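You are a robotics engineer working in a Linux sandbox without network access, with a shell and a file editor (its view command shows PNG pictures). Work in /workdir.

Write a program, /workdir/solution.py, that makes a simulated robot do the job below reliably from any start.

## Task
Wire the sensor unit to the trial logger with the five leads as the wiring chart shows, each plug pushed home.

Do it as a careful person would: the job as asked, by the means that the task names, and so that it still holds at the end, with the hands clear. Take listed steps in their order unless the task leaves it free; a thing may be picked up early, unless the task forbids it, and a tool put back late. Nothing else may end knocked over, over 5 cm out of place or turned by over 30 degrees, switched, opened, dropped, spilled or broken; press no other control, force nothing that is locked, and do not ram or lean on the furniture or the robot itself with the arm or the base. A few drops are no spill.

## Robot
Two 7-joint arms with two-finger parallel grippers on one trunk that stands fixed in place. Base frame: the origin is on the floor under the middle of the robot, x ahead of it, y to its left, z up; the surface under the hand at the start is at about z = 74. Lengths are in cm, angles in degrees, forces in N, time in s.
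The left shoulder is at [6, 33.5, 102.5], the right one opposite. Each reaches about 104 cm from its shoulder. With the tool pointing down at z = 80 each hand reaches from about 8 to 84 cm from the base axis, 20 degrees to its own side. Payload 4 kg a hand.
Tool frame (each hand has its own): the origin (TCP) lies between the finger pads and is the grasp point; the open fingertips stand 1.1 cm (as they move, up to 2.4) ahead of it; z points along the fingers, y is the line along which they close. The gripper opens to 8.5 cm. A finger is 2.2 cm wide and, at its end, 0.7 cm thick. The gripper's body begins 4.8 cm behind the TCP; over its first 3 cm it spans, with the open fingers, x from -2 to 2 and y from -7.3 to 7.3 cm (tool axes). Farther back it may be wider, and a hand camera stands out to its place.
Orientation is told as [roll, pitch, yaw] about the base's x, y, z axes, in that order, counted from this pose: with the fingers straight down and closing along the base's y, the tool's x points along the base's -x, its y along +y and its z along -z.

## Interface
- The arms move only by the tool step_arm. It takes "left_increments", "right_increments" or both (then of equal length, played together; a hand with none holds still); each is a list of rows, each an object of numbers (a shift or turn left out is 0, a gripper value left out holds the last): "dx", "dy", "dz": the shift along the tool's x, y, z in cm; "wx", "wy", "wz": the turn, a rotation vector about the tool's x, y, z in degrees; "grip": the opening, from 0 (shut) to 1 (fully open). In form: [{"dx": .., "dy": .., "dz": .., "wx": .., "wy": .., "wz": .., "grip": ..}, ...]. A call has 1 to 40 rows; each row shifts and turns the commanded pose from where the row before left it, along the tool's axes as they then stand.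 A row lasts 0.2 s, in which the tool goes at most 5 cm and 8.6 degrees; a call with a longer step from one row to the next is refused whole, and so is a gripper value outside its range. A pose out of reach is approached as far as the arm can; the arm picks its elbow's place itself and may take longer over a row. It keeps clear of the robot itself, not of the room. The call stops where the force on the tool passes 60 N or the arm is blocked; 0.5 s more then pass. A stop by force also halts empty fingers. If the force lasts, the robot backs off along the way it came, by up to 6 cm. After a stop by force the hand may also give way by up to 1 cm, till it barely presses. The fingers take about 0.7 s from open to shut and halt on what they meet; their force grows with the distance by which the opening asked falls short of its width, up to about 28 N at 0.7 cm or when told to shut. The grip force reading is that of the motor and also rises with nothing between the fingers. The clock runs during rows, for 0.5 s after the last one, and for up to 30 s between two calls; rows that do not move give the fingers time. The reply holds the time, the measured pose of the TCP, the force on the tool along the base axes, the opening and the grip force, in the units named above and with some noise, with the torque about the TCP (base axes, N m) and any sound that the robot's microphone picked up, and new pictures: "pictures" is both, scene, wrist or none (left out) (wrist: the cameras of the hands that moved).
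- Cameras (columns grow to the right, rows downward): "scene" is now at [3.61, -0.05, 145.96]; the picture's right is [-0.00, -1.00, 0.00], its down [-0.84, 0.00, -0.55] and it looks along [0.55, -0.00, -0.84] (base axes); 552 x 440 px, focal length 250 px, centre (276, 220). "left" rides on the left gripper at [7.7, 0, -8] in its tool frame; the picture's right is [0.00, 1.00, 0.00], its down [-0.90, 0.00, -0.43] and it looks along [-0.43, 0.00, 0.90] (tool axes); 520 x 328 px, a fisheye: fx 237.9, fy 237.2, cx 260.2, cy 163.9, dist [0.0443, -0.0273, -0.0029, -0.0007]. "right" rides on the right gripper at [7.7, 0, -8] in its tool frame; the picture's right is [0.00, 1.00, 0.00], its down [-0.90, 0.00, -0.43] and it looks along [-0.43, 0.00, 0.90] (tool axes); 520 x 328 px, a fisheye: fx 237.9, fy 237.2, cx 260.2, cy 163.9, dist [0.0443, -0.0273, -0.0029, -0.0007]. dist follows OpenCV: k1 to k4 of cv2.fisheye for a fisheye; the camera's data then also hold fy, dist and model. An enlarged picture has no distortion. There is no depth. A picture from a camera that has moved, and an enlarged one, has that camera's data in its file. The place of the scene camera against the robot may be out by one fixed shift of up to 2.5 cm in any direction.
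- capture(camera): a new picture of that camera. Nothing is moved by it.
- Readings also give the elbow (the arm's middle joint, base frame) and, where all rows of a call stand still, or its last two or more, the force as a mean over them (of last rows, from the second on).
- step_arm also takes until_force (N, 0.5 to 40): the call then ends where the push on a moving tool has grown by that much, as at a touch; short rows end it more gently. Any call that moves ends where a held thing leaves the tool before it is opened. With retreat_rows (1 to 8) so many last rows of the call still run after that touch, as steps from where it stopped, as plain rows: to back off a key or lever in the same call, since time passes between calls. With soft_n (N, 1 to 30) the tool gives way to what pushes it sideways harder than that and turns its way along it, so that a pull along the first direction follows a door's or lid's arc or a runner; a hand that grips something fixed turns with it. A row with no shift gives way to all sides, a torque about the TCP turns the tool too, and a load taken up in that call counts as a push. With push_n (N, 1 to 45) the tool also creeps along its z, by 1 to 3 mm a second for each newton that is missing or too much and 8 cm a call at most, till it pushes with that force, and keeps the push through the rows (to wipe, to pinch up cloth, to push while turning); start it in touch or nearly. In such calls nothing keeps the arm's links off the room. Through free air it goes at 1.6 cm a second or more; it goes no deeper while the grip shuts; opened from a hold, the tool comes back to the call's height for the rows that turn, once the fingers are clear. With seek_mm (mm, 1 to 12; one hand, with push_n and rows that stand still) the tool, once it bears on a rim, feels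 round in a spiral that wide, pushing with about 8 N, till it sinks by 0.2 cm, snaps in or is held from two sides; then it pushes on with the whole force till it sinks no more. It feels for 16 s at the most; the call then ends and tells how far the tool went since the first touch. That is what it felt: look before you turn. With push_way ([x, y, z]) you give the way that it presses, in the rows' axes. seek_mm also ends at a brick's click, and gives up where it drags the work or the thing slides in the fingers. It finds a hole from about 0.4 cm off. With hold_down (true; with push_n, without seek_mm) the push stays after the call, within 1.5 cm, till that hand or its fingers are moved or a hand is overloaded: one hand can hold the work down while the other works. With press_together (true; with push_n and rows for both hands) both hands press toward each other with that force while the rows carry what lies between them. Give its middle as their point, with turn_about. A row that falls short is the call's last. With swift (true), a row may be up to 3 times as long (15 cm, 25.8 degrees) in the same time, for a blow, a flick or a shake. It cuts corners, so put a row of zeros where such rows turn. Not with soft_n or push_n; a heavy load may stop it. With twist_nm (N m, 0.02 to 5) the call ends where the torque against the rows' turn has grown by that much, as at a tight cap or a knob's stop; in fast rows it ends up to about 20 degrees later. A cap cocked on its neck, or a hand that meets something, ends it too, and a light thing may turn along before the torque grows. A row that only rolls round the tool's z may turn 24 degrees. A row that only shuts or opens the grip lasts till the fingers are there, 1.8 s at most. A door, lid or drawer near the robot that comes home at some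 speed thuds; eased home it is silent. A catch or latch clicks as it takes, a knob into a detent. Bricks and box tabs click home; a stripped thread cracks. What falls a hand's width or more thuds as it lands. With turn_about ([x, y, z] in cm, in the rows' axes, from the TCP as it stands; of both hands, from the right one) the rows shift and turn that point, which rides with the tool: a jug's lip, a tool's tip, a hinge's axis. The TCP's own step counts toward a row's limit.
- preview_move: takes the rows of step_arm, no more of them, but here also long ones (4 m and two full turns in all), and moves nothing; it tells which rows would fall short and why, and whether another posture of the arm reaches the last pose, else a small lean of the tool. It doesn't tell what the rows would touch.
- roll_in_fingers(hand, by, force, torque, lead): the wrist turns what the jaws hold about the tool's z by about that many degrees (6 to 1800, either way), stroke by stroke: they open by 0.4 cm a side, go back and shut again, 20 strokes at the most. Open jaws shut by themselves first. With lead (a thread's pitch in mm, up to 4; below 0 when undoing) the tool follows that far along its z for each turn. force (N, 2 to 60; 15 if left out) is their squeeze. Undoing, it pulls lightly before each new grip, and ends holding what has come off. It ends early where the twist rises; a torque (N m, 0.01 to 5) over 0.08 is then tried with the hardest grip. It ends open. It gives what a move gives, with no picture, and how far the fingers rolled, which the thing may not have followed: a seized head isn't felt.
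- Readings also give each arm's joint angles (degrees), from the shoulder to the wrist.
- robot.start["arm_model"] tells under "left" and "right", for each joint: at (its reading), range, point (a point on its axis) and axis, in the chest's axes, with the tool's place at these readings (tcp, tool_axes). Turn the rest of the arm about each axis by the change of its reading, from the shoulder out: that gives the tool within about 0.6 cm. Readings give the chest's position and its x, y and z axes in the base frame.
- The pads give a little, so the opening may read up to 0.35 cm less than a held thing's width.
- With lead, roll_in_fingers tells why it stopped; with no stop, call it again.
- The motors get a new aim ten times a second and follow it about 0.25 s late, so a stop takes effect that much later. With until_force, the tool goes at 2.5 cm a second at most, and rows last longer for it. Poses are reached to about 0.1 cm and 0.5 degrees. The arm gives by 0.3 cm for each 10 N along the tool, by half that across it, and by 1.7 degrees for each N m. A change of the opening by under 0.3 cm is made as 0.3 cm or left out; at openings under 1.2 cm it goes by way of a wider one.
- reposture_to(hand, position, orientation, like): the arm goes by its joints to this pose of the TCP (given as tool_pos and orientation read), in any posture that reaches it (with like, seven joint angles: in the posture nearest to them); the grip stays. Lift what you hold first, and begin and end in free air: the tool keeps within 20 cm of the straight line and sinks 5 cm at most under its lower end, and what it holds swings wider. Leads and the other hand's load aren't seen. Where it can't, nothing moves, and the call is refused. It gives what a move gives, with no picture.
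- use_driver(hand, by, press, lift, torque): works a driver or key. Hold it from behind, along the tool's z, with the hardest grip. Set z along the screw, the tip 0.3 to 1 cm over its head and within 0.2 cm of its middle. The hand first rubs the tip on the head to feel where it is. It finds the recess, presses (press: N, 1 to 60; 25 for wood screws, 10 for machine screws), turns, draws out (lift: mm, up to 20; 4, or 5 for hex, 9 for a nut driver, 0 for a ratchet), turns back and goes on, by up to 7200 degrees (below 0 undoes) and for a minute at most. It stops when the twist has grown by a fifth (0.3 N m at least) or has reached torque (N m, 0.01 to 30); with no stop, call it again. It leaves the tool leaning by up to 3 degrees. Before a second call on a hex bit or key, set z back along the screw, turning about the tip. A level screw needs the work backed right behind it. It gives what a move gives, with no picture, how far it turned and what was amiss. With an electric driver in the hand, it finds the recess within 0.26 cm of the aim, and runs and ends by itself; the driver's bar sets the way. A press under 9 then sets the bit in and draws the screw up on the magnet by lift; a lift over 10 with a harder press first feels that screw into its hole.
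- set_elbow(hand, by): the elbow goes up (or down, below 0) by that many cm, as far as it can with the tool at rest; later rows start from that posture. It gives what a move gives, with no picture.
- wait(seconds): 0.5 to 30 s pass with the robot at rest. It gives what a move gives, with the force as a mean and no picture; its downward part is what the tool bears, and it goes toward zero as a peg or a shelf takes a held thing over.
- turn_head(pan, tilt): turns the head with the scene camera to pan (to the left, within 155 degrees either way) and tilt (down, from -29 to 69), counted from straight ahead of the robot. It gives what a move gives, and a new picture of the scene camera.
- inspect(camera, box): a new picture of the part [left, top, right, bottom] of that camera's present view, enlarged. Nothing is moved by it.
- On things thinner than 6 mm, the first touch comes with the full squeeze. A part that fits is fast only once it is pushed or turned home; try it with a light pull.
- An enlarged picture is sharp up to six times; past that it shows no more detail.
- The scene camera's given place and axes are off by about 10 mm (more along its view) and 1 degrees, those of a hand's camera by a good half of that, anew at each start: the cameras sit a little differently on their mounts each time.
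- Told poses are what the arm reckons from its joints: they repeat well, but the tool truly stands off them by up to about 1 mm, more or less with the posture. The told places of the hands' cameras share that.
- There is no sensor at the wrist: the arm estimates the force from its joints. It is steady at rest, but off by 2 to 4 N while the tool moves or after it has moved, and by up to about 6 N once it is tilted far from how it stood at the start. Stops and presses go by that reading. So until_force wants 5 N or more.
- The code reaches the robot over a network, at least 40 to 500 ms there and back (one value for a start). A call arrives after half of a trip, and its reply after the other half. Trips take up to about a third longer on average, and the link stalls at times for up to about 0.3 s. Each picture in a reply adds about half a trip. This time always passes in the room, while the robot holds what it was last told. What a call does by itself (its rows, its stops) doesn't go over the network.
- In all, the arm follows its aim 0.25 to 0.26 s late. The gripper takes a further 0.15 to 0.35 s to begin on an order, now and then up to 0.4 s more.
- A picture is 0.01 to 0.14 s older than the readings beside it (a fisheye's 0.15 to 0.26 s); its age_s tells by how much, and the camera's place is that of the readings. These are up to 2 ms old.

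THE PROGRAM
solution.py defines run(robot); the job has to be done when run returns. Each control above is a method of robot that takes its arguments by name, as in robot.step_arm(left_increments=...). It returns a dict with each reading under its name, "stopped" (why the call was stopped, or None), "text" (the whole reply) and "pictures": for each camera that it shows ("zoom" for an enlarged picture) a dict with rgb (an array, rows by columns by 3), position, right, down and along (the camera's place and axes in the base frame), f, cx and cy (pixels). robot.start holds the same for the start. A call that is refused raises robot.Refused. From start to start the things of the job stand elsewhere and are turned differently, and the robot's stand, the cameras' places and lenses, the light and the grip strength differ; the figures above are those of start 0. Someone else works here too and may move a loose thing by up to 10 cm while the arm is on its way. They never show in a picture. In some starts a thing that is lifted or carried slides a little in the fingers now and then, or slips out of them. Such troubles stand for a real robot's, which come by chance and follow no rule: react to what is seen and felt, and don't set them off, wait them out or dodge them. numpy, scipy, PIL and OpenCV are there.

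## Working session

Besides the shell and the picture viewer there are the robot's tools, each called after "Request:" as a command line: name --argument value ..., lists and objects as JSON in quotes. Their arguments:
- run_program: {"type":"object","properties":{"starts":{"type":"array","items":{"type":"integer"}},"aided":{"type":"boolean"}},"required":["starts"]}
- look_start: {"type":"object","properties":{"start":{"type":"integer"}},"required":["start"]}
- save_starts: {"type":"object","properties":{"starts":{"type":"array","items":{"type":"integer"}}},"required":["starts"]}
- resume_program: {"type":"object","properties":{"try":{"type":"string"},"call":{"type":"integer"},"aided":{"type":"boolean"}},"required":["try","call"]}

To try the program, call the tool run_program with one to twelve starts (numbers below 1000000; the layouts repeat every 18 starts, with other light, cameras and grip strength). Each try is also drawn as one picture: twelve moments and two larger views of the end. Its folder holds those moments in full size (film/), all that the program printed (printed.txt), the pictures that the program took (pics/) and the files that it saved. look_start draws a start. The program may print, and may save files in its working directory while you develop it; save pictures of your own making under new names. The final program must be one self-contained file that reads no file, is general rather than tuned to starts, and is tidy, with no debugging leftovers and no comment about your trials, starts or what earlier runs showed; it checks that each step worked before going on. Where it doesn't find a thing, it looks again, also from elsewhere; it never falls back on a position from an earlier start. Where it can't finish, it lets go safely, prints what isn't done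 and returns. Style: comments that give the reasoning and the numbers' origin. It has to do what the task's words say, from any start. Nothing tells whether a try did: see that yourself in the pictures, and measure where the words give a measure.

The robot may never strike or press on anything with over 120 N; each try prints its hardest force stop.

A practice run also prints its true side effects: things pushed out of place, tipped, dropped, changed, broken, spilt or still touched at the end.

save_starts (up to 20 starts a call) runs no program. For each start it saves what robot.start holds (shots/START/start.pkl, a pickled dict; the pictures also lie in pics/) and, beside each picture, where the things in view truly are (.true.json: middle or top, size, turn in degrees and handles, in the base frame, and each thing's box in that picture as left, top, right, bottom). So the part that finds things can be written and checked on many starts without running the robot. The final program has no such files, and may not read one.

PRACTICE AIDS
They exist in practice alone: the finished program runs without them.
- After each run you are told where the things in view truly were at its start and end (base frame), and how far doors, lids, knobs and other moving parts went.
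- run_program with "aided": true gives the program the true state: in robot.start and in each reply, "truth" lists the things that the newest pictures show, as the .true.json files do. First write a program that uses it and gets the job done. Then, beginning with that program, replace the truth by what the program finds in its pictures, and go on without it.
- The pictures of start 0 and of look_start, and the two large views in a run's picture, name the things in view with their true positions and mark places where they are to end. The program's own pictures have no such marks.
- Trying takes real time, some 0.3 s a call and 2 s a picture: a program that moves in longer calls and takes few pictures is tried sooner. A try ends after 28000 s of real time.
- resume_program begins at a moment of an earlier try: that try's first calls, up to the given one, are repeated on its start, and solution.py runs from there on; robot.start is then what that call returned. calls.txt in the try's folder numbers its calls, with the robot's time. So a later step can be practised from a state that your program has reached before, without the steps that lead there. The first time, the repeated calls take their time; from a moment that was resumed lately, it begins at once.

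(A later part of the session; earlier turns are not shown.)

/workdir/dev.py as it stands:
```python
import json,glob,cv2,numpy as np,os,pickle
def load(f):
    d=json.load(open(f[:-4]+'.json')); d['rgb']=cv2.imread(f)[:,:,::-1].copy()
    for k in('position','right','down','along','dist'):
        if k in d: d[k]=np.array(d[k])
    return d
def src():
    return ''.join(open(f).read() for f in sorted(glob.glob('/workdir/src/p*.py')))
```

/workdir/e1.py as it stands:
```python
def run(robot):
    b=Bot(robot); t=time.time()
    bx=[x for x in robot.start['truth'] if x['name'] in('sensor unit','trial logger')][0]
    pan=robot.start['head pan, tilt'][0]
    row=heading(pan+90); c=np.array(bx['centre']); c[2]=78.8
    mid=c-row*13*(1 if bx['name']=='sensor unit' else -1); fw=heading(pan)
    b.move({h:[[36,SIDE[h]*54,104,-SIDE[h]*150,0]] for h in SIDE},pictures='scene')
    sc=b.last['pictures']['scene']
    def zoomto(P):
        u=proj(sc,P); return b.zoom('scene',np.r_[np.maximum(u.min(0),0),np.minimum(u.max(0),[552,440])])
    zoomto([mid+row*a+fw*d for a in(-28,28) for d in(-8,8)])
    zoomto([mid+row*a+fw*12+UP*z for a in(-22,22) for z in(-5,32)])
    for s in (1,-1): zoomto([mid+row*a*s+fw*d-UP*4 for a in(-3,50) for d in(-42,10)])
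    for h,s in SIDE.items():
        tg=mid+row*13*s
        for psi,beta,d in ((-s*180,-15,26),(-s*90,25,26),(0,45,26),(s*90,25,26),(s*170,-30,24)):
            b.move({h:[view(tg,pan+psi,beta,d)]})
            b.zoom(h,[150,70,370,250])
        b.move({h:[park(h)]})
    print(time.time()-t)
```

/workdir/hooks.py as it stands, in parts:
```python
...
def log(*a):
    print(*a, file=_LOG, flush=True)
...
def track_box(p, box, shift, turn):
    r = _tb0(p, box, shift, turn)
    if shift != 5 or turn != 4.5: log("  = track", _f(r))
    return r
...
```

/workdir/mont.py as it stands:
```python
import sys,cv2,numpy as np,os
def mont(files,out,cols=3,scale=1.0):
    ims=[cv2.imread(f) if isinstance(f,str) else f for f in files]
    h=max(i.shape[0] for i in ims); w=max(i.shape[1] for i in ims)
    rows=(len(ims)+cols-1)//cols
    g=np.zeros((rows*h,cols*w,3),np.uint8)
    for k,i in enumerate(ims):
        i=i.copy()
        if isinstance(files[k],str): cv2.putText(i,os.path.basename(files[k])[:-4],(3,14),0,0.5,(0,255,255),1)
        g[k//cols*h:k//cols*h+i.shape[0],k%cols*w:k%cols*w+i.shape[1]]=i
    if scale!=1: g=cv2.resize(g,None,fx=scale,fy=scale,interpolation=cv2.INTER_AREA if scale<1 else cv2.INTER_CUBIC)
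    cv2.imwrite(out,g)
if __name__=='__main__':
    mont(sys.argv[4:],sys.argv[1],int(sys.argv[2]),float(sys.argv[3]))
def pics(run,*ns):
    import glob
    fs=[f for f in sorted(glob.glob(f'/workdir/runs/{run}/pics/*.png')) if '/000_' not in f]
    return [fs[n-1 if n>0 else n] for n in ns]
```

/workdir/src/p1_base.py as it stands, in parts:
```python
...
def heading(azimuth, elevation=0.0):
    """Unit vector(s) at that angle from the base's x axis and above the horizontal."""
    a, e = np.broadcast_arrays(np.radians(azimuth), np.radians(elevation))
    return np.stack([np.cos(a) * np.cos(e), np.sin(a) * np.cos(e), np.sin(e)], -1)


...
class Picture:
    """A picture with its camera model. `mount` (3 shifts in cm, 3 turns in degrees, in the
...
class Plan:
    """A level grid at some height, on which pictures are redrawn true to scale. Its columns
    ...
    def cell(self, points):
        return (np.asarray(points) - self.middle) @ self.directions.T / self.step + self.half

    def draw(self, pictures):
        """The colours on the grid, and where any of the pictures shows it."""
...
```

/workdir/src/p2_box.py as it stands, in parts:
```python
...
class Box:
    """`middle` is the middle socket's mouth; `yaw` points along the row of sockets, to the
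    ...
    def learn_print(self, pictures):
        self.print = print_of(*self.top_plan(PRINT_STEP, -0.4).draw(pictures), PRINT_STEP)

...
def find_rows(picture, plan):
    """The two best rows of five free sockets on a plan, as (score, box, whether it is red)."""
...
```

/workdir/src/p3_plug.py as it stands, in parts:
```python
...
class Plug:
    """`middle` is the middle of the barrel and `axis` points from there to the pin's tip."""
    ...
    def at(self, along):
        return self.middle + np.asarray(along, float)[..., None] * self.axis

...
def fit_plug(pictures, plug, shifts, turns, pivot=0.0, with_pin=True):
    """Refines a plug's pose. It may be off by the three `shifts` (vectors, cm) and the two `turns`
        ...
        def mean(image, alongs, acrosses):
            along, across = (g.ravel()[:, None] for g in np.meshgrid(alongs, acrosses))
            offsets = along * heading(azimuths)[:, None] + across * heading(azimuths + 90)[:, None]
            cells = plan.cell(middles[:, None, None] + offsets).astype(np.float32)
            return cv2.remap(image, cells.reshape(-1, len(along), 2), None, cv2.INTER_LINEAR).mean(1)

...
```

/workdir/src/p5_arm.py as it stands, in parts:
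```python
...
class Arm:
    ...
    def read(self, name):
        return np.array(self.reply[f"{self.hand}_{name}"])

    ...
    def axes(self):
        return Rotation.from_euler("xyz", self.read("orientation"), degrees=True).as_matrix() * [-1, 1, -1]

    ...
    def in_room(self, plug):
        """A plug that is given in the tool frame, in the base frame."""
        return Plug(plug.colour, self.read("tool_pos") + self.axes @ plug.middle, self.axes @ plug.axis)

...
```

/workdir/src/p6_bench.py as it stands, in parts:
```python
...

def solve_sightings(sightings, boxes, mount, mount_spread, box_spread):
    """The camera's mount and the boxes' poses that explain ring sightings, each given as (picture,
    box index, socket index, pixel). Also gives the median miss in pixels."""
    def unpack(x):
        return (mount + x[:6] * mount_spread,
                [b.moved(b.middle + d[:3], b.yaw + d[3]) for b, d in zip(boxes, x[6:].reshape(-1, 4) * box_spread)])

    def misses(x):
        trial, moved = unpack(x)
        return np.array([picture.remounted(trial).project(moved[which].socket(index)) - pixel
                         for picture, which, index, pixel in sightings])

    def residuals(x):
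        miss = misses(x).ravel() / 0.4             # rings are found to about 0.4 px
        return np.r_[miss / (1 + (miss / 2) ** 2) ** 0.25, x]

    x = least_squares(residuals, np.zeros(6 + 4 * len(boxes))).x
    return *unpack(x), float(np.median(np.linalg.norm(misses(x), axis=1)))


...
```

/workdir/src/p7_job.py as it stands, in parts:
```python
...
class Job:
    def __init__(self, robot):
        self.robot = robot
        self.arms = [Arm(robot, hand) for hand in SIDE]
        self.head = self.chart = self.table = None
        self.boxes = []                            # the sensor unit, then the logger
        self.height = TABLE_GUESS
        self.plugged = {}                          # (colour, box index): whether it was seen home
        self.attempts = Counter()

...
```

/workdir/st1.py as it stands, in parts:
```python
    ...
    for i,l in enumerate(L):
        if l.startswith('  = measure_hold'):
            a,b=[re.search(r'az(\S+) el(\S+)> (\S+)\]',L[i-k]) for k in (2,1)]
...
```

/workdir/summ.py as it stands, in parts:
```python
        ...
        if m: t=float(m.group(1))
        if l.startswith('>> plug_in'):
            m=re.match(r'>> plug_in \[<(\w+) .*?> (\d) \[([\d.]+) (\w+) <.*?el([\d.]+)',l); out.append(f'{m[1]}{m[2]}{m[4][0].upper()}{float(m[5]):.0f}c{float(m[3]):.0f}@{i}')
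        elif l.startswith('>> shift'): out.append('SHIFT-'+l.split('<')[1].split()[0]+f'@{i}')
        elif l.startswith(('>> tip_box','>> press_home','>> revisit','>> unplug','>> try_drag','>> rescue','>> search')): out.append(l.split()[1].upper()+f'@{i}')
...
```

View /workdir/v/a.png

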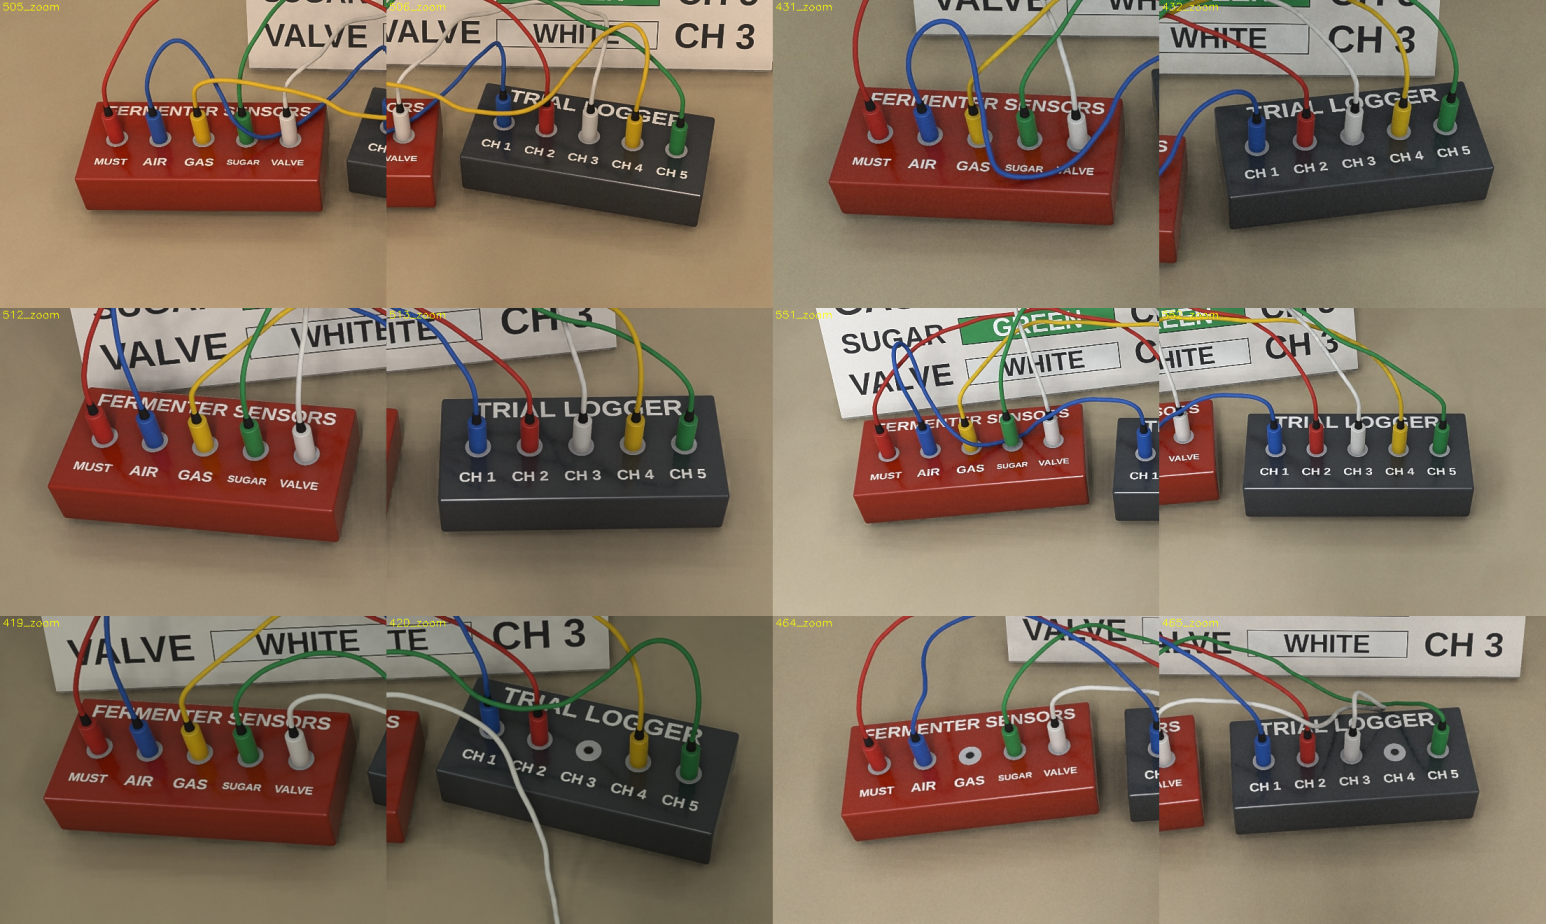

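```bash
cd /workdir && cat > seq.py <<'E'
# python3 seq.py run out cols scale ymid xmid line1 line2 ... : plan of the last look before each log line, with the shift drawn
import sys,re
from dev import *
exec(src())
from mont import *
run=sys.argv[1]; L=open(f'runs/{run}/log.txt').read().split('\n'); ims=[]
for n in map(int,sys.argv[7:]):
    k=max(i for i in range(n) if L[i].startswith('>> look'))
    idx=[]
    for l in L[k+1:k+8]:
        if 'inspect scene' not in l: break
        idx.append(int(l.split('pic')[1]))
    m=[l for l in L[:n] if 'solve_sightings' in l]
    h=max(i for i in range(n) if L[i].startswith('>> calibrate_head'))
    mount=np.array(eval(re.search(r'\[(\[.*?\])',next(l for l in L[h:] if 'solve_sightings' in l))[1]))
    plan=Plan([float(sys.argv[6]),float(sys.argv[5]),74.7],-90,(40,24),0.125)
    im=np.ascontiguousarray(plan.draw([Picture(load(f),mount) for f in pics(run,*idx)])[0][...,::-1].astype(np.uint8))
    if n<len(L) and L[n].startswith(('>> shift','>> plug_in')):
        ps=re.findall(r'<\w+ (\[.*?\]) az(\S+)',L[n])[:2 if 'shift' in L[n] else 1]
        for (p,a),col in zip(ps,((0,255,255),(255,0,255))):
            p=Plug('',eval(p),heading(float(a))); cv2.arrowedLine(im,*[tuple(plan.cell(p.at(t)).astype(int).tolist()) for t in(-1.6,4.6)],col,1)
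    cv2.putText(im,f'{run[4:]} {n} '+L[min(n,len(L)-1)][:18],(3,14),0,0.5,(0,255,255),1); ims.append(im)
mont(ims,sys.argv[2],int(sys.argv[3]),float(sys.argv[4]))
E
python3 seq.py 016_start14 v/a.png 3 0.8 0 55 726 767 812 857 899 999 1049 1099 1149 1431 1479 1536
```

```text
(no output)
```

View /workdir/v/a.png

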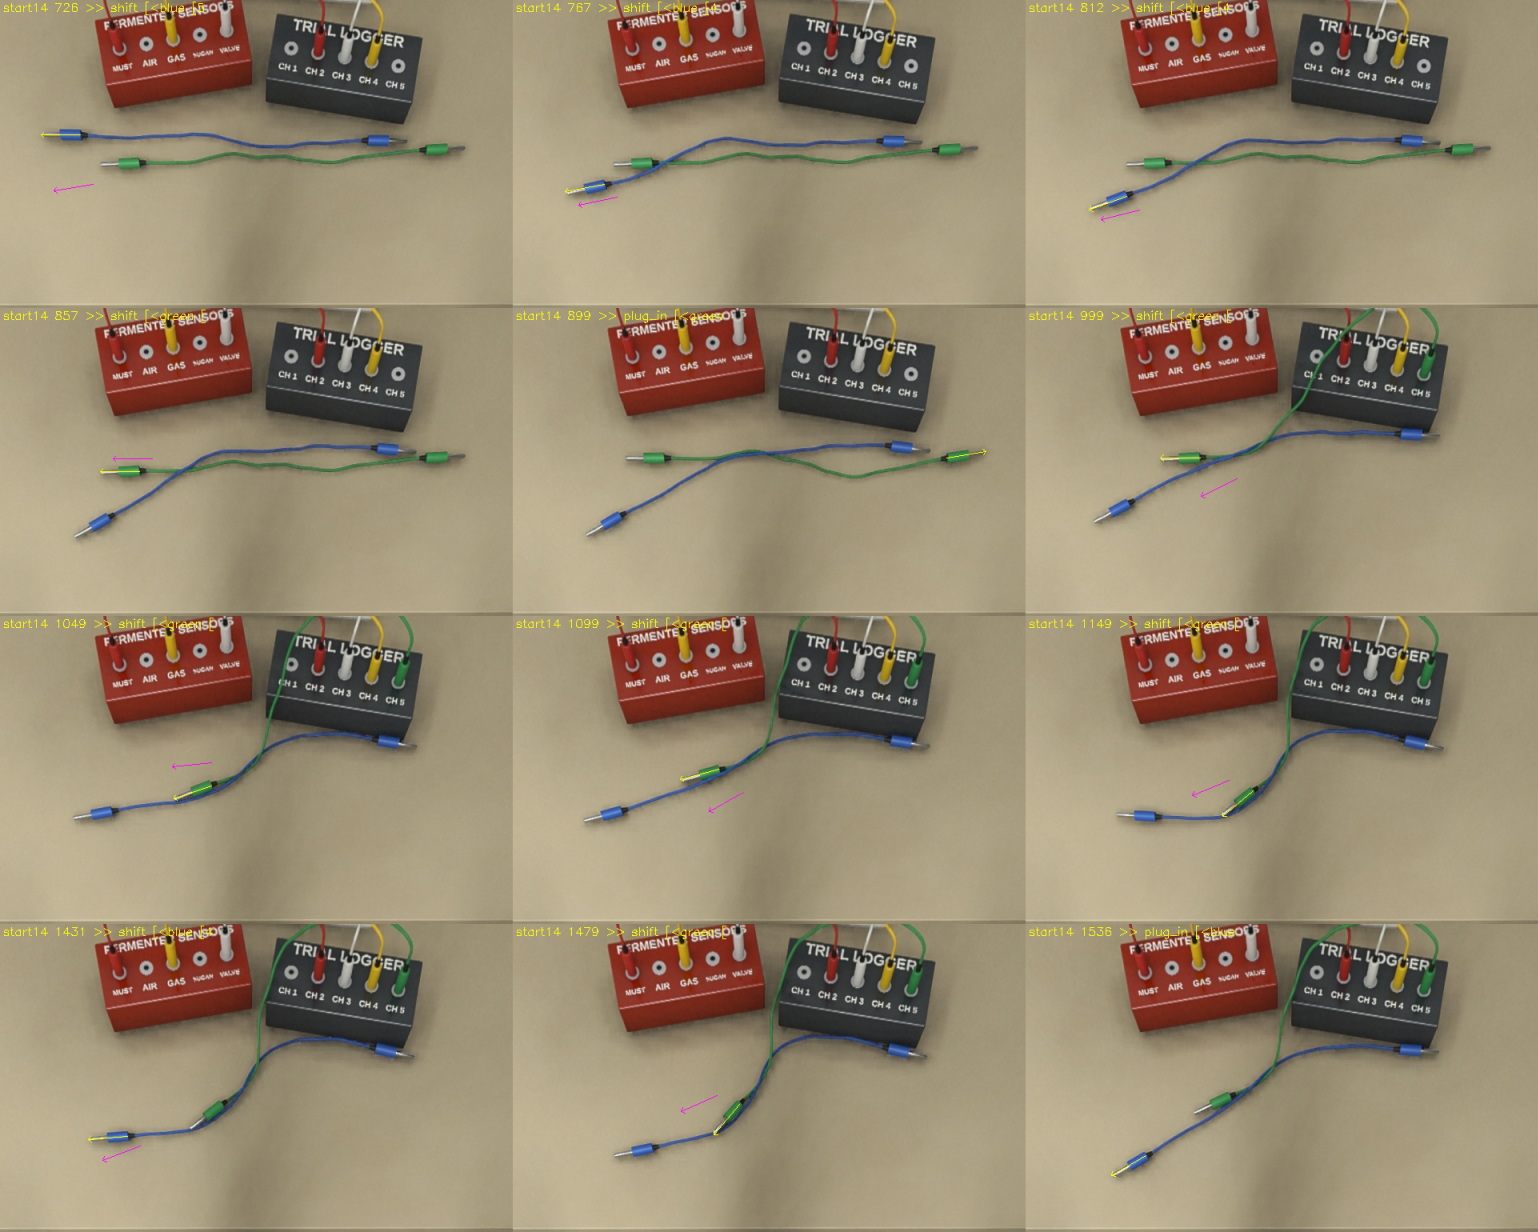

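```bash
cd /workdir && ls shots/0 shots/0/pics; python3 - <<'E'
import json,glob
from dev import *
exec(src())
from mont import *
ims=[]
for s in range(18):
    f=glob.glob(f'shots/{s}/pics/*scene.png')[0]
    T=json.load(open(f[:-4]+'.true.json'))
    if s==0: print(T[0] if isinstance(T,list) else list(T)[:5])
    P=Picture(load(f),np.zeros(6))
E
ls -d runs/* | awk -F_ '{print $1}' | uniq -c | tr '\n' ' '
```

```text
shots/0:
pics
start.pkl

shots/0/pics:
000_left.json
000_left.png
000_left.true.json
000_right.json
000_right.png
000_right.true.json
000_scene.json
000_scene.png
000_scene.true.json
['time_s', 'things']
      1 runs/002       1 runs/003       1 runs/004       1 runs/005       1 runs/006       3 runs/007       1 runs/008       1 runs/009       4 runs/010       2 runs/011       1 runs/012       2 runs/013       4 runs/014       2 runs/015      12 runs/016       1 runs/017       1 runs/018 
```

```bash
cd /workdir && python3 - <<'E'
import json,glob
from dev import *
exec(src())
from mont import *
ims=[]
for s in range(18):
    f=glob.glob(f'shots/{s}/pics/*scene.png')[0]
    T=json.load(open(f[:-4]+'.true.json'))['things']
    if s==0: print([t['name'] for t in T]); print([t for t in T if 'logger' in t['name']][0]); print([t for t in T if 'plug' in t['name']][0])
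    P=Picture(load(f),np.zeros(6))
    b=[t for t in T if t['name'] in('sensor unit','trial logger','logger','sensor')]
    c=np.mean([t['centre'] for t in T if 'plug' not in t['name'] and ('sensor' in t['name'] or 'logger' in t['name'])],0)
    plan=Plan([c[0]-17,c[1],74.7],-90,(45,28),0.25)
    im=np.ascontiguousarray(plan.draw([P])[0][...,::-1].astype(np.uint8))
    cv2.putText(im,f'{s} {c[0]:.0f},{c[1]:.0f}',(3,14),0,0.5,(0,255,255),1); ims.append(im)
mont(ims,'v/a.png',4,1.1)
E
```

```text
['red lead', 'red plug', 'red plug', 'blue lead', 'blue plug', 'blue plug', 'yellow lead', 'yellow plug', 'yellow plug', 'green lead', 'green plug', 'green plug', 'white lead', 'white plug', 'white plug', 'sensor unit']Traceback (most recent call last):
  File "<stdin>", line 9, in <module>
IndexError: list index out of range
```

View /workdir/v/a.png

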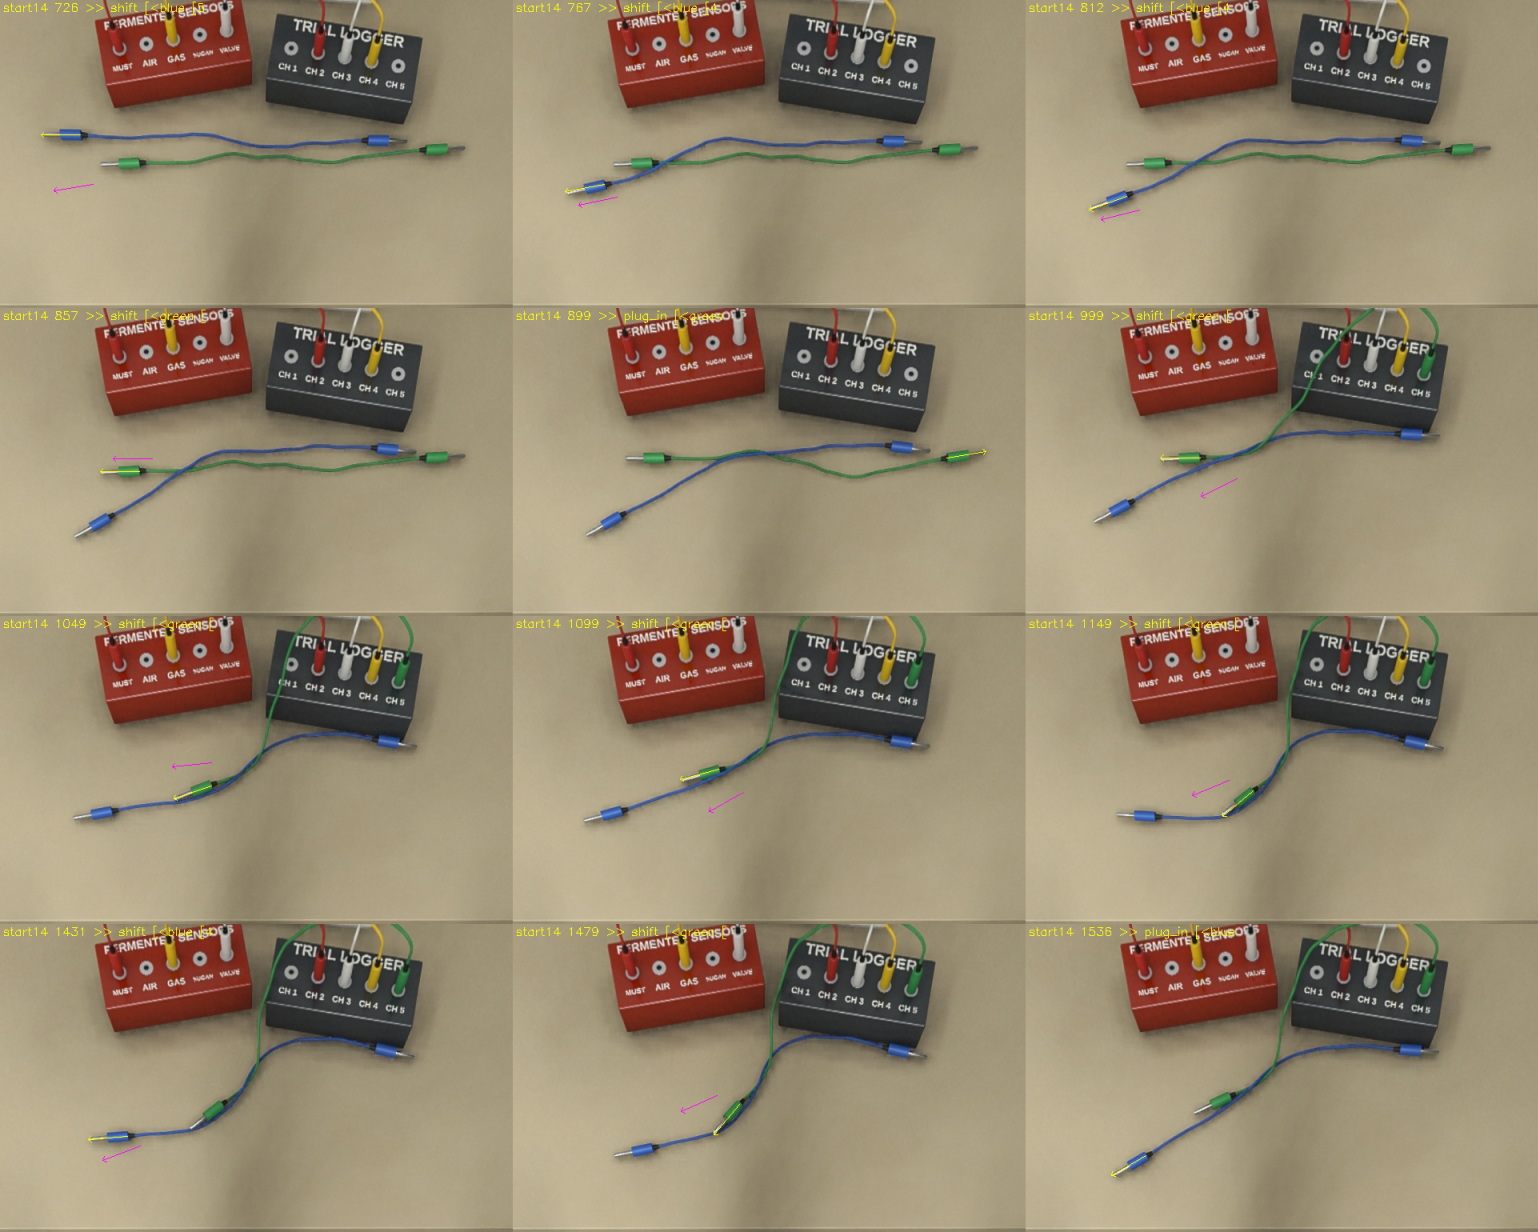

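```bash
cd /workdir && python3 - <<'E'
import json,glob
from dev import *
exec(src())
from mont import *
ims=[]
for s in range(18):
    f=glob.glob(f'shots/{s}/pics/*scene.png')[0]
    P=Picture(load(f),np.zeros(6))
    rows=find_rows(P,Plan([65,0,78.8],-90,(55,30),0.2))
    T=json.load(open(f[:-4]+'.true.json'))['things']
    ps=np.array([t['centre'] for t in T if 'plug' in t['name']])
    c=ps.mean(0)
    plan=Plan([c[0]+8,c[1],74.7],-90,(45,28),0.25)
    im=np.ascontiguousarray(plan.draw([P])[0][...,::-1].astype(np.uint8))
    cv2.putText(im,f'{s} {c[0]:.0f},{c[1]:.0f}',(3,14),0,0.5,(0,255,255),1); ims.append(im)
mont(ims,'v/a.png',4,1.1)
E
```

```text
(no output)
```

View /workdir/v/a.png

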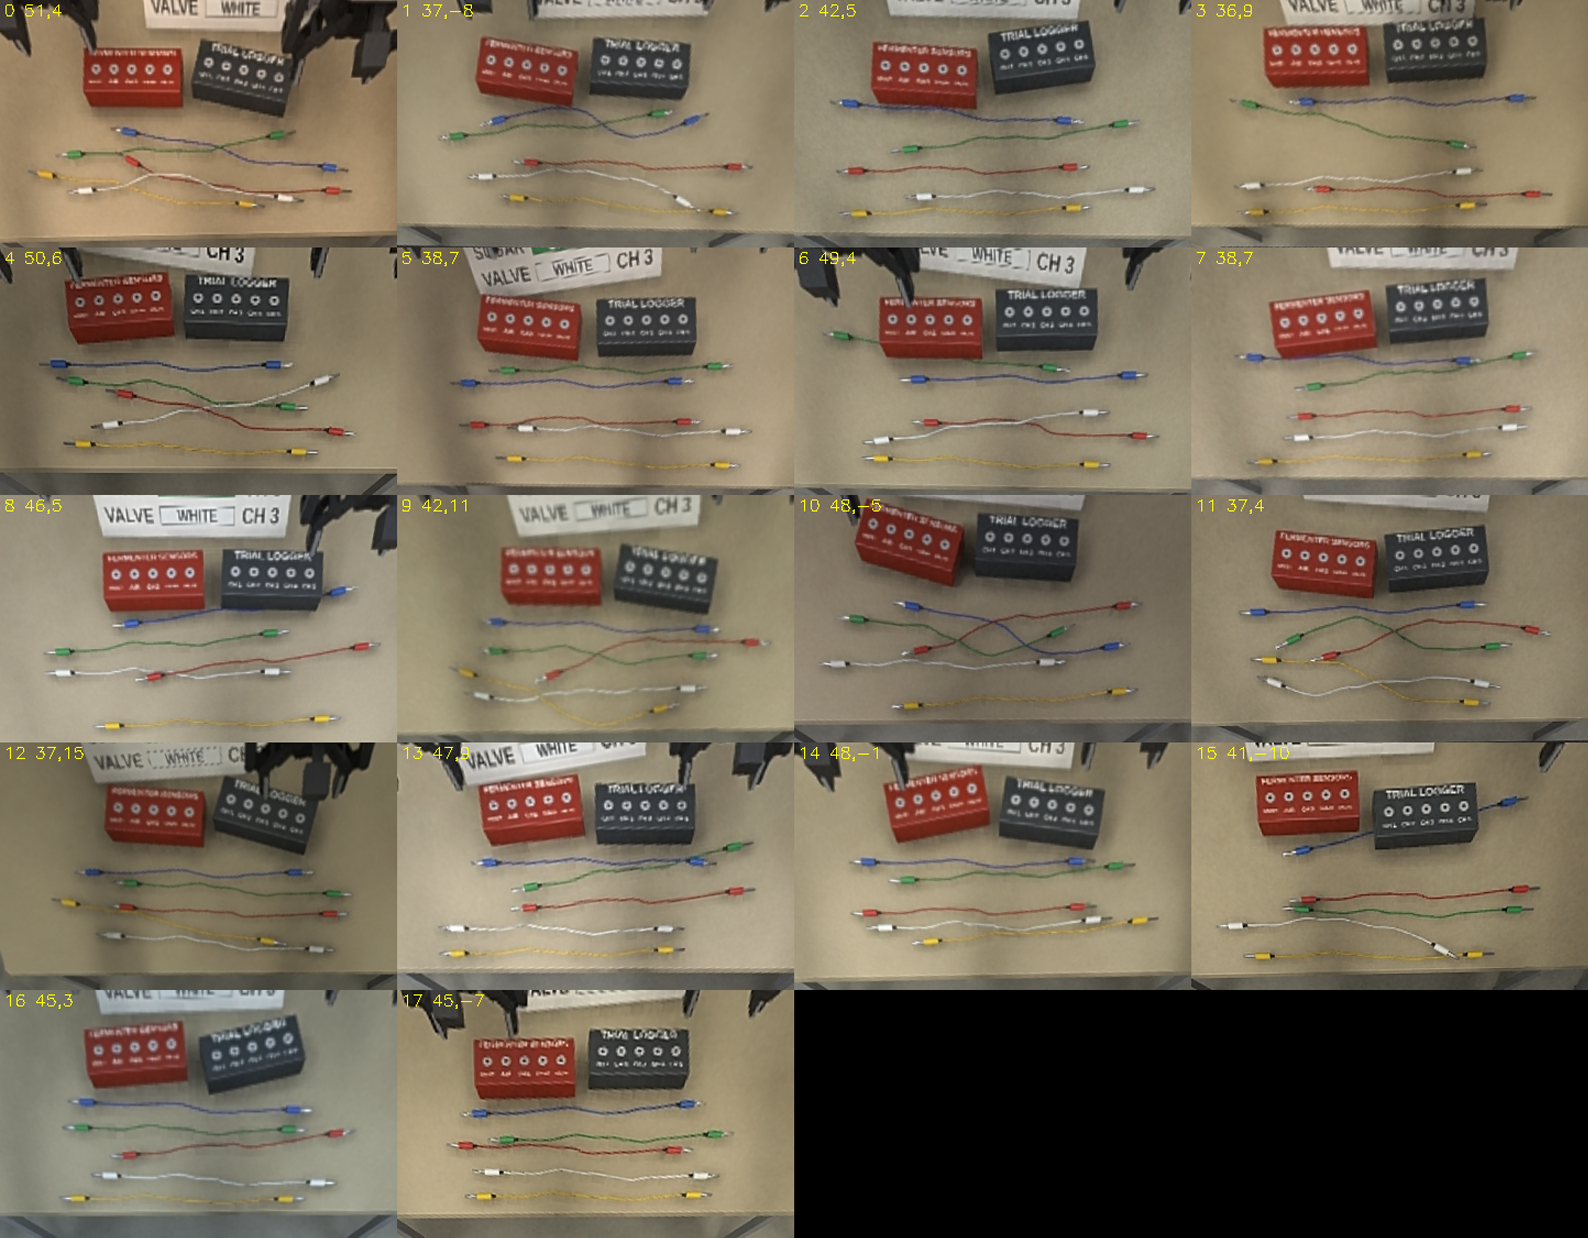

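```bash
cd /workdir && python3 seq.py 016_start1 v/a1.png 3 0.8 -8 47 460 500 541 637 681 871 && python3 seq.py 016_start7 v/a2.png 3 0.8 7 47 463 728 762 818 849 892 && python3 mont.py v/a.png 1 1 v/a1.png v/a2.png
```

```text
(no output)
```

View /workdir/v/a.png

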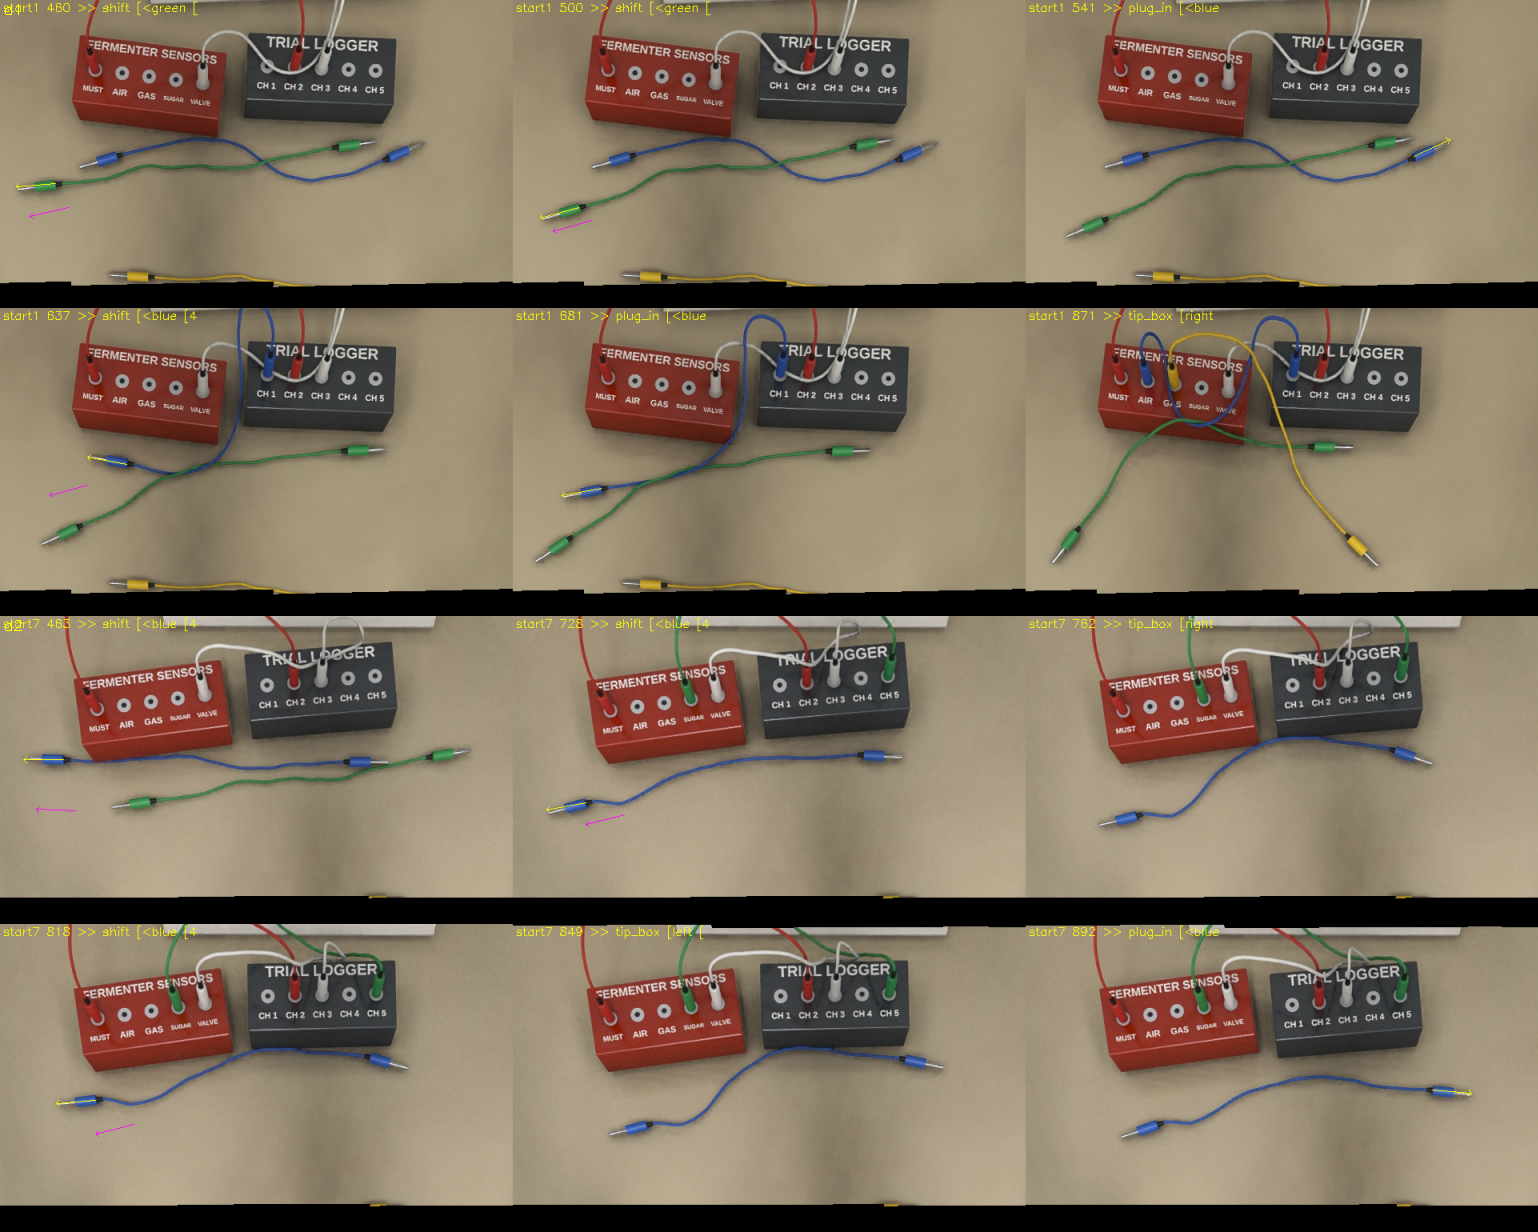

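```bash
cd /workdir && cat > st2.py <<'E'
import sys,re,glob,collections
C=collections.Counter()
for d in sorted(glob.glob(f'/workdir/runs/{sys.argv[1]}*')):
    L=open(d+'/log.txt').read().split('\n')
    for i,l in enumerate(L):
        if l.startswith('  = enter_socket'):
            j=next(k for k in range(i,len(L)) if L[k].startswith('  = let_go') or L[k].startswith('>> see_home'))
            a=max(k for k in range(i) if L[k].startswith('>> enter_socket'))
            r=re.search(r'measure_rise (\S+)',' '.join(L[i:j+1]))[1]
            C[('snap' in ' '.join(L[i:j]), 'snap' in ' '.join(L[a:i]), r!='None' and abs(float(r))<0.15)]+=1
print(C)
E
python3 st2.py 016; grep -h heard runs/016_start2/log.txt | head -3 | cut -c100-300
cat > replay.py <<'E'
import re
from dev import *
from mont import *
exec(src())
class Replay:
    def __init__(s,run):
        s.run=run; s.L=L=open(f'/workdir/runs/{run}/log.txt').read().split('\n')
        s.fs=[f for f in sorted(glob.glob(f'/workdir/runs/{run}/pics/*.png')) if '/000_' not in f]
        h=next(i for i,l in enumerate(L) if l.startswith('>> calibrate_head'))
        r=next(i for i,l in enumerate(L) if l.startswith('>> calibrate_hand [right'))
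        sol=lambda a,b:[l for l in L[a:b] if 'solve_sightings' in l]
        m=lambda l:np.array(eval(re.search(r'\[(\[.*?\])',l)[1]))
        s.mount={'left':m(sol(0,r)[-1]),'right':m(sol(0,h)[-1]),'scene':m(sol(h,h+9)[0])}
        s.boxes=[s.box(sol(0,r)[-1]),s.box(sol(0,h)[-1])]
        for k,b in enumerate(s.boxes): b.learn_print([s.pic(h+1+k)])
    def box(s,l):
        m=re.search(r'<box (\[.*?\]) (\S+)>',l); return Box(eval(m[1]),float(m[2]))
    def pic(s,i):
        m=re.search(r'(\w+) pic(\d+)',s.L[i]); return Picture(load(s.fs[int(m[2])-1]),s.mount[m[1]])
    def plug(s,l,k=0):
        m=re.findall(r'<(\w+) (\[.*?\]) az(\S+) el(\S+)>',l)[k]; return Plug(m[0],eval(m[1]),heading(float(m[2]),float(m[3])))
    def arm(s,i):
        l=next(s.L[k] for k in range(i,0,-1) if re.match(r'   #\d+ (step|repo)',s.L[k]))
        m=re.search(r' ([lr]) (\[.*?\]) o(\S+),(\S+) ',l); a=Arm.__new__(Arm); a.hand={'l':'left','r':'right'}[m[1]]
        # exact axes from the told camera
        a.reply={a.hand+'_tool_pos':eval(m[2]),a.hand+'_orientation':[0,float(m[3]),float(m[4])],a.hand+'_width':1.4}
        return a
    def find(s,start): return [i for i,l in enumerate(s.L) if l.startswith(start)]
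E
cat > t_track.py <<'E'
from replay import *
for st in (0,2,3,5,12,13,14):
    R=Replay(f'016_start{st}'); out=[]
    for i in R.find('>> enter_socket'):
        w=int(re.search(r'> (\d) \[',R.L[i])[1]); P=R.pic(i+1)
        a,ma=track_box([P],R.boxes[w],1.5,4.5); b,mb=track_box([P],R.boxes[w],12,30)
        out.append(f'{ma:.2f}'+(f'/{mb:.2f}!' if np.linalg.norm(b.middle-a.middle)>1 else '')+(f'({np.linalg.norm(a.middle-R.boxes[w].middle):.1f})' if np.linalg.norm(a.middle-R.boxes[w].middle)>0.4 else ''))
    print(st,*out)
E
python3 t_track.py
```

```text
Counter({(True, False, True): 100, (False, False, False): 8})
,-37,-128] heard: snap
,62,59] heard: snap
4,-25,-118] heard: snap
0 0.87 0.86 0.85 0.83 0.73 0.76 0.67 0.71 0.61 0.52
2 0.85 0.84 0.76 0.77 0.62 0.73 0.60 0.68/0.90! 0.63 0.58
3 0.81 0.87 0.76 0.82 0.69 0.64 0.64 0.66
5 0.90 0.88 0.82 0.82 0.72 0.70 0.65 0.62 0.56 0.67
12 0.89 0.90 0.81 0.77 0.66 0.74 0.69 0.64 0.62
13 0.81 0.84 0.70 0.71 0.67 0.75 0.56 0.66 0.51 0.53 0.55 0.56
14 0.88 0.86 0.77 0.80 0.64 0.75 0.58 0.68 0.59
```

```bash
cd /workdir && cat > t_hold.py <<'E'
from replay import *
import sys
rows=[]
for st in map(int,sys.argv[1:]):
    R=Replay(f'016_start{st}'); L=R.L
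    for i in R.find('>> enter_socket'):
        held=R.plug(L[i])
        js=[k for k in range(i,i+22) if L[k].startswith('  = measure_hold')]
        if not js: continue
        j=js[0]; arm=R.arm(j); P=R.pic(j-3)
        tb=[float(x.split('tilt')[1]) for x in L[j-6:j-3] if 'true' in x and float(x.split(',')[2].split(']')[0])>80.5]
        if not tb: continue
        plug,pad=arm.in_room(held),arm.axes[:,1]; up=np.cross(pad,plug.axis)
        t=lambda p:np.degrees(np.arcsin(p.axis@up))
        res=[]
        for lift in (0.02,0.06):
            a,sa=fit_plug([P],plug,[0.6*plug.axis,lift*up,0.15*pad],[12*pad,1.5*up],pivot=-0.8,with_pin=False)
            res+= [t(a),sa,(a.middle-plug.middle)@plug.axis]
        b,sb=fit_plug([P],plug,[0.2*plug.axis,0.01*up,0.15*pad],[1*pad,1.5*up],pivot=-0.8)
        rows.append((st,held.colour,tb[0],*res,t(b),sb))
for r in rows:
    if r[2]>3 or abs(r[3])>2.8 or r[4]<0.8: print(r[0],r[1],*[f'{x:.2f}' for x in r[2:]])
A=np.array([r[2:] for r in rows if r[2]<=2]); print(len(A),A.mean(0).round(2),A.std(0).round(2))
E
(python3 t_hold.py 0 1 2 3 5 6 > /tmp/h1 &  python3 t_hold.py 7 8 12 13 14 15 > /tmp/h2; wait); cat /tmp/h1 /tmp/h2
```

```text
0 green 3.00 5.56 0.98 0.08 5.59 0.98 0.07 1.81 0.94
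0 green 3.00 3.69 0.83 -0.07 4.67 0.88 -0.05 1.40 0.88
0 white 7.00 7.00 0.90 -0.03 7.32 0.93 -0.03 1.54 0.88
0 white 1.00 3.26 0.88 -0.08 3.85 0.85 -0.07 2.68 0.94
0 red 1.00 2.81 0.88 -0.00 3.06 0.88 0.00 0.60 0.92
0 yellow 1.00 3.21 0.95 0.08 3.82 0.95 0.08 1.26 0.95
1 red 1.00 -0.44 0.78 -0.10 3.32 0.92 -0.07 -0.05 0.83
1 white 1.00 2.80 0.85 -0.05 4.06 0.83 -0.03 -0.10 0.90
1 white 2.00 3.09 0.88 -0.01 4.34 0.90 0.01 1.56 0.92
1 yellow 2.00 -3.78 0.82 -0.03 3.75 0.90 0.01 1.49 0.87
2 green 0.00 4.00 0.98 -0.06 4.23 0.98 -0.05 0.90 0.95
3 red 1.00 3.61 0.92 -0.05 3.71 0.93 -0.05 0.82 0.93
3 white 3.00 3.47 0.92 -0.08 4.24 0.92 -0.06 3.29 0.94
3 blue 1.00 0.57 0.77 -0.03 1.99 0.85 -0.03 0.84 0.84
5 white 4.00 6.17 0.92 0.00 6.75 0.95 0.01 3.23 0.97
5 red 2.00 4.42 0.95 0.07 5.90 0.90 0.08 1.58 0.95
5 blue 3.00 4.37 0.95 -0.02 5.31 0.93 -0.00 2.63 0.99
6 green 5.00 5.22 0.82 -0.02 5.67 0.83 -0.01 -1.37 0.84
6 green 21.00 11.59 0.73 -0.11 11.46 0.75 -0.11 1.66 0.72
47 [ 1.09  1.23  0.91 -0.04  2.65  0.93 -0.02  0.34  0.92] [0.61 1.71 0.05 0.05 1.4  0.05 0.06 0.75 0.04]
7 red 3.00 3.71 0.92 0.05 5.60 0.92 0.07 2.30 0.94
7 red 5.00 8.59 0.93 0.04 10.17 0.98 0.06 0.16 0.84
7 white 2.00 0.20 0.78 -0.02 1.27 0.82 -0.01 -0.12 0.91
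8 yellow 2.00 4.37 1.00 -0.03 5.00 1.00 -0.02 1.98 1.00
8 yellow 2.00 4.64 0.92 0.09 4.71 0.90 0.10 3.70 0.93
8 red 0.00 -4.89 0.92 -0.14 -4.53 0.97 -0.14 -0.02 0.94
8 blue 45.00 9.13 0.52 -0.42 10.15 0.70 -0.42 -1.71 0.53
8 white 3.00 4.79 0.93 -0.02 5.48 0.93 -0.01 1.19 0.87
8 green 8.00 1.10 0.87 0.04 2.54 0.95 0.06 -0.59 0.90
12 green 3.00 2.88 0.88 -0.11 4.63 0.88 -0.08 2.05 0.91
12 white 1.00 -0.38 0.77 -0.00 1.54 0.88 0.04 -0.05 0.85
13 red 2.00 3.81 0.78 -0.11 4.42 0.77 -0.10 1.52 0.85
13 yellow 7.00 5.38 0.98 -0.11 7.78 0.92 -0.07 -1.15 0.88
13 blue 3.00 5.25 0.92 0.11 5.83 0.92 0.12 2.82 0.93
13 green 2.00 -10.27 0.75 -0.02 -2.90 0.88 -0.00 -1.34 0.73
13 green 1.00 3.33 0.90 -0.02 4.40 0.90 -0.01 2.22 0.92
14 white 1.00 3.27 0.92 -0.04 4.40 0.98 -0.02 0.76 0.91
14 white 2.00 5.55 0.95 -0.06 5.61 0.95 -0.06 0.83 0.97
14 yellow 2.00 4.49 0.95 -0.10 4.80 0.95 -0.10 0.35 0.99
14 blue 2.00 4.62 0.92 -0.02 4.76 0.88 -0.01 0.69 0.93
14 green 3.00 5.07 0.88 -0.04 5.07 0.87 -0.04 1.39 0.92
15 red 0.00 3.35 0.90 -0.02 4.23 0.90 -0.01 0.08 0.94
15 green 2.00 3.18 0.93 -0.09 4.41 0.93 -0.07 2.53 0.94
15 white 3.00 3.36 0.78 -0.10 2.32 0.82 -0.11 -1.97 0.76
15 yellow 1.00 -6.94 0.67 -0.11 2.44 0.88 -0.07 -0.58 0.71
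41 [ 1.32  0.74  0.89 -0.03  2.66  0.92 -0.01  0.34  0.92] [0.68 3.13 0.07 0.06 2.1  0.05 0.06 1.19 0.06]
```

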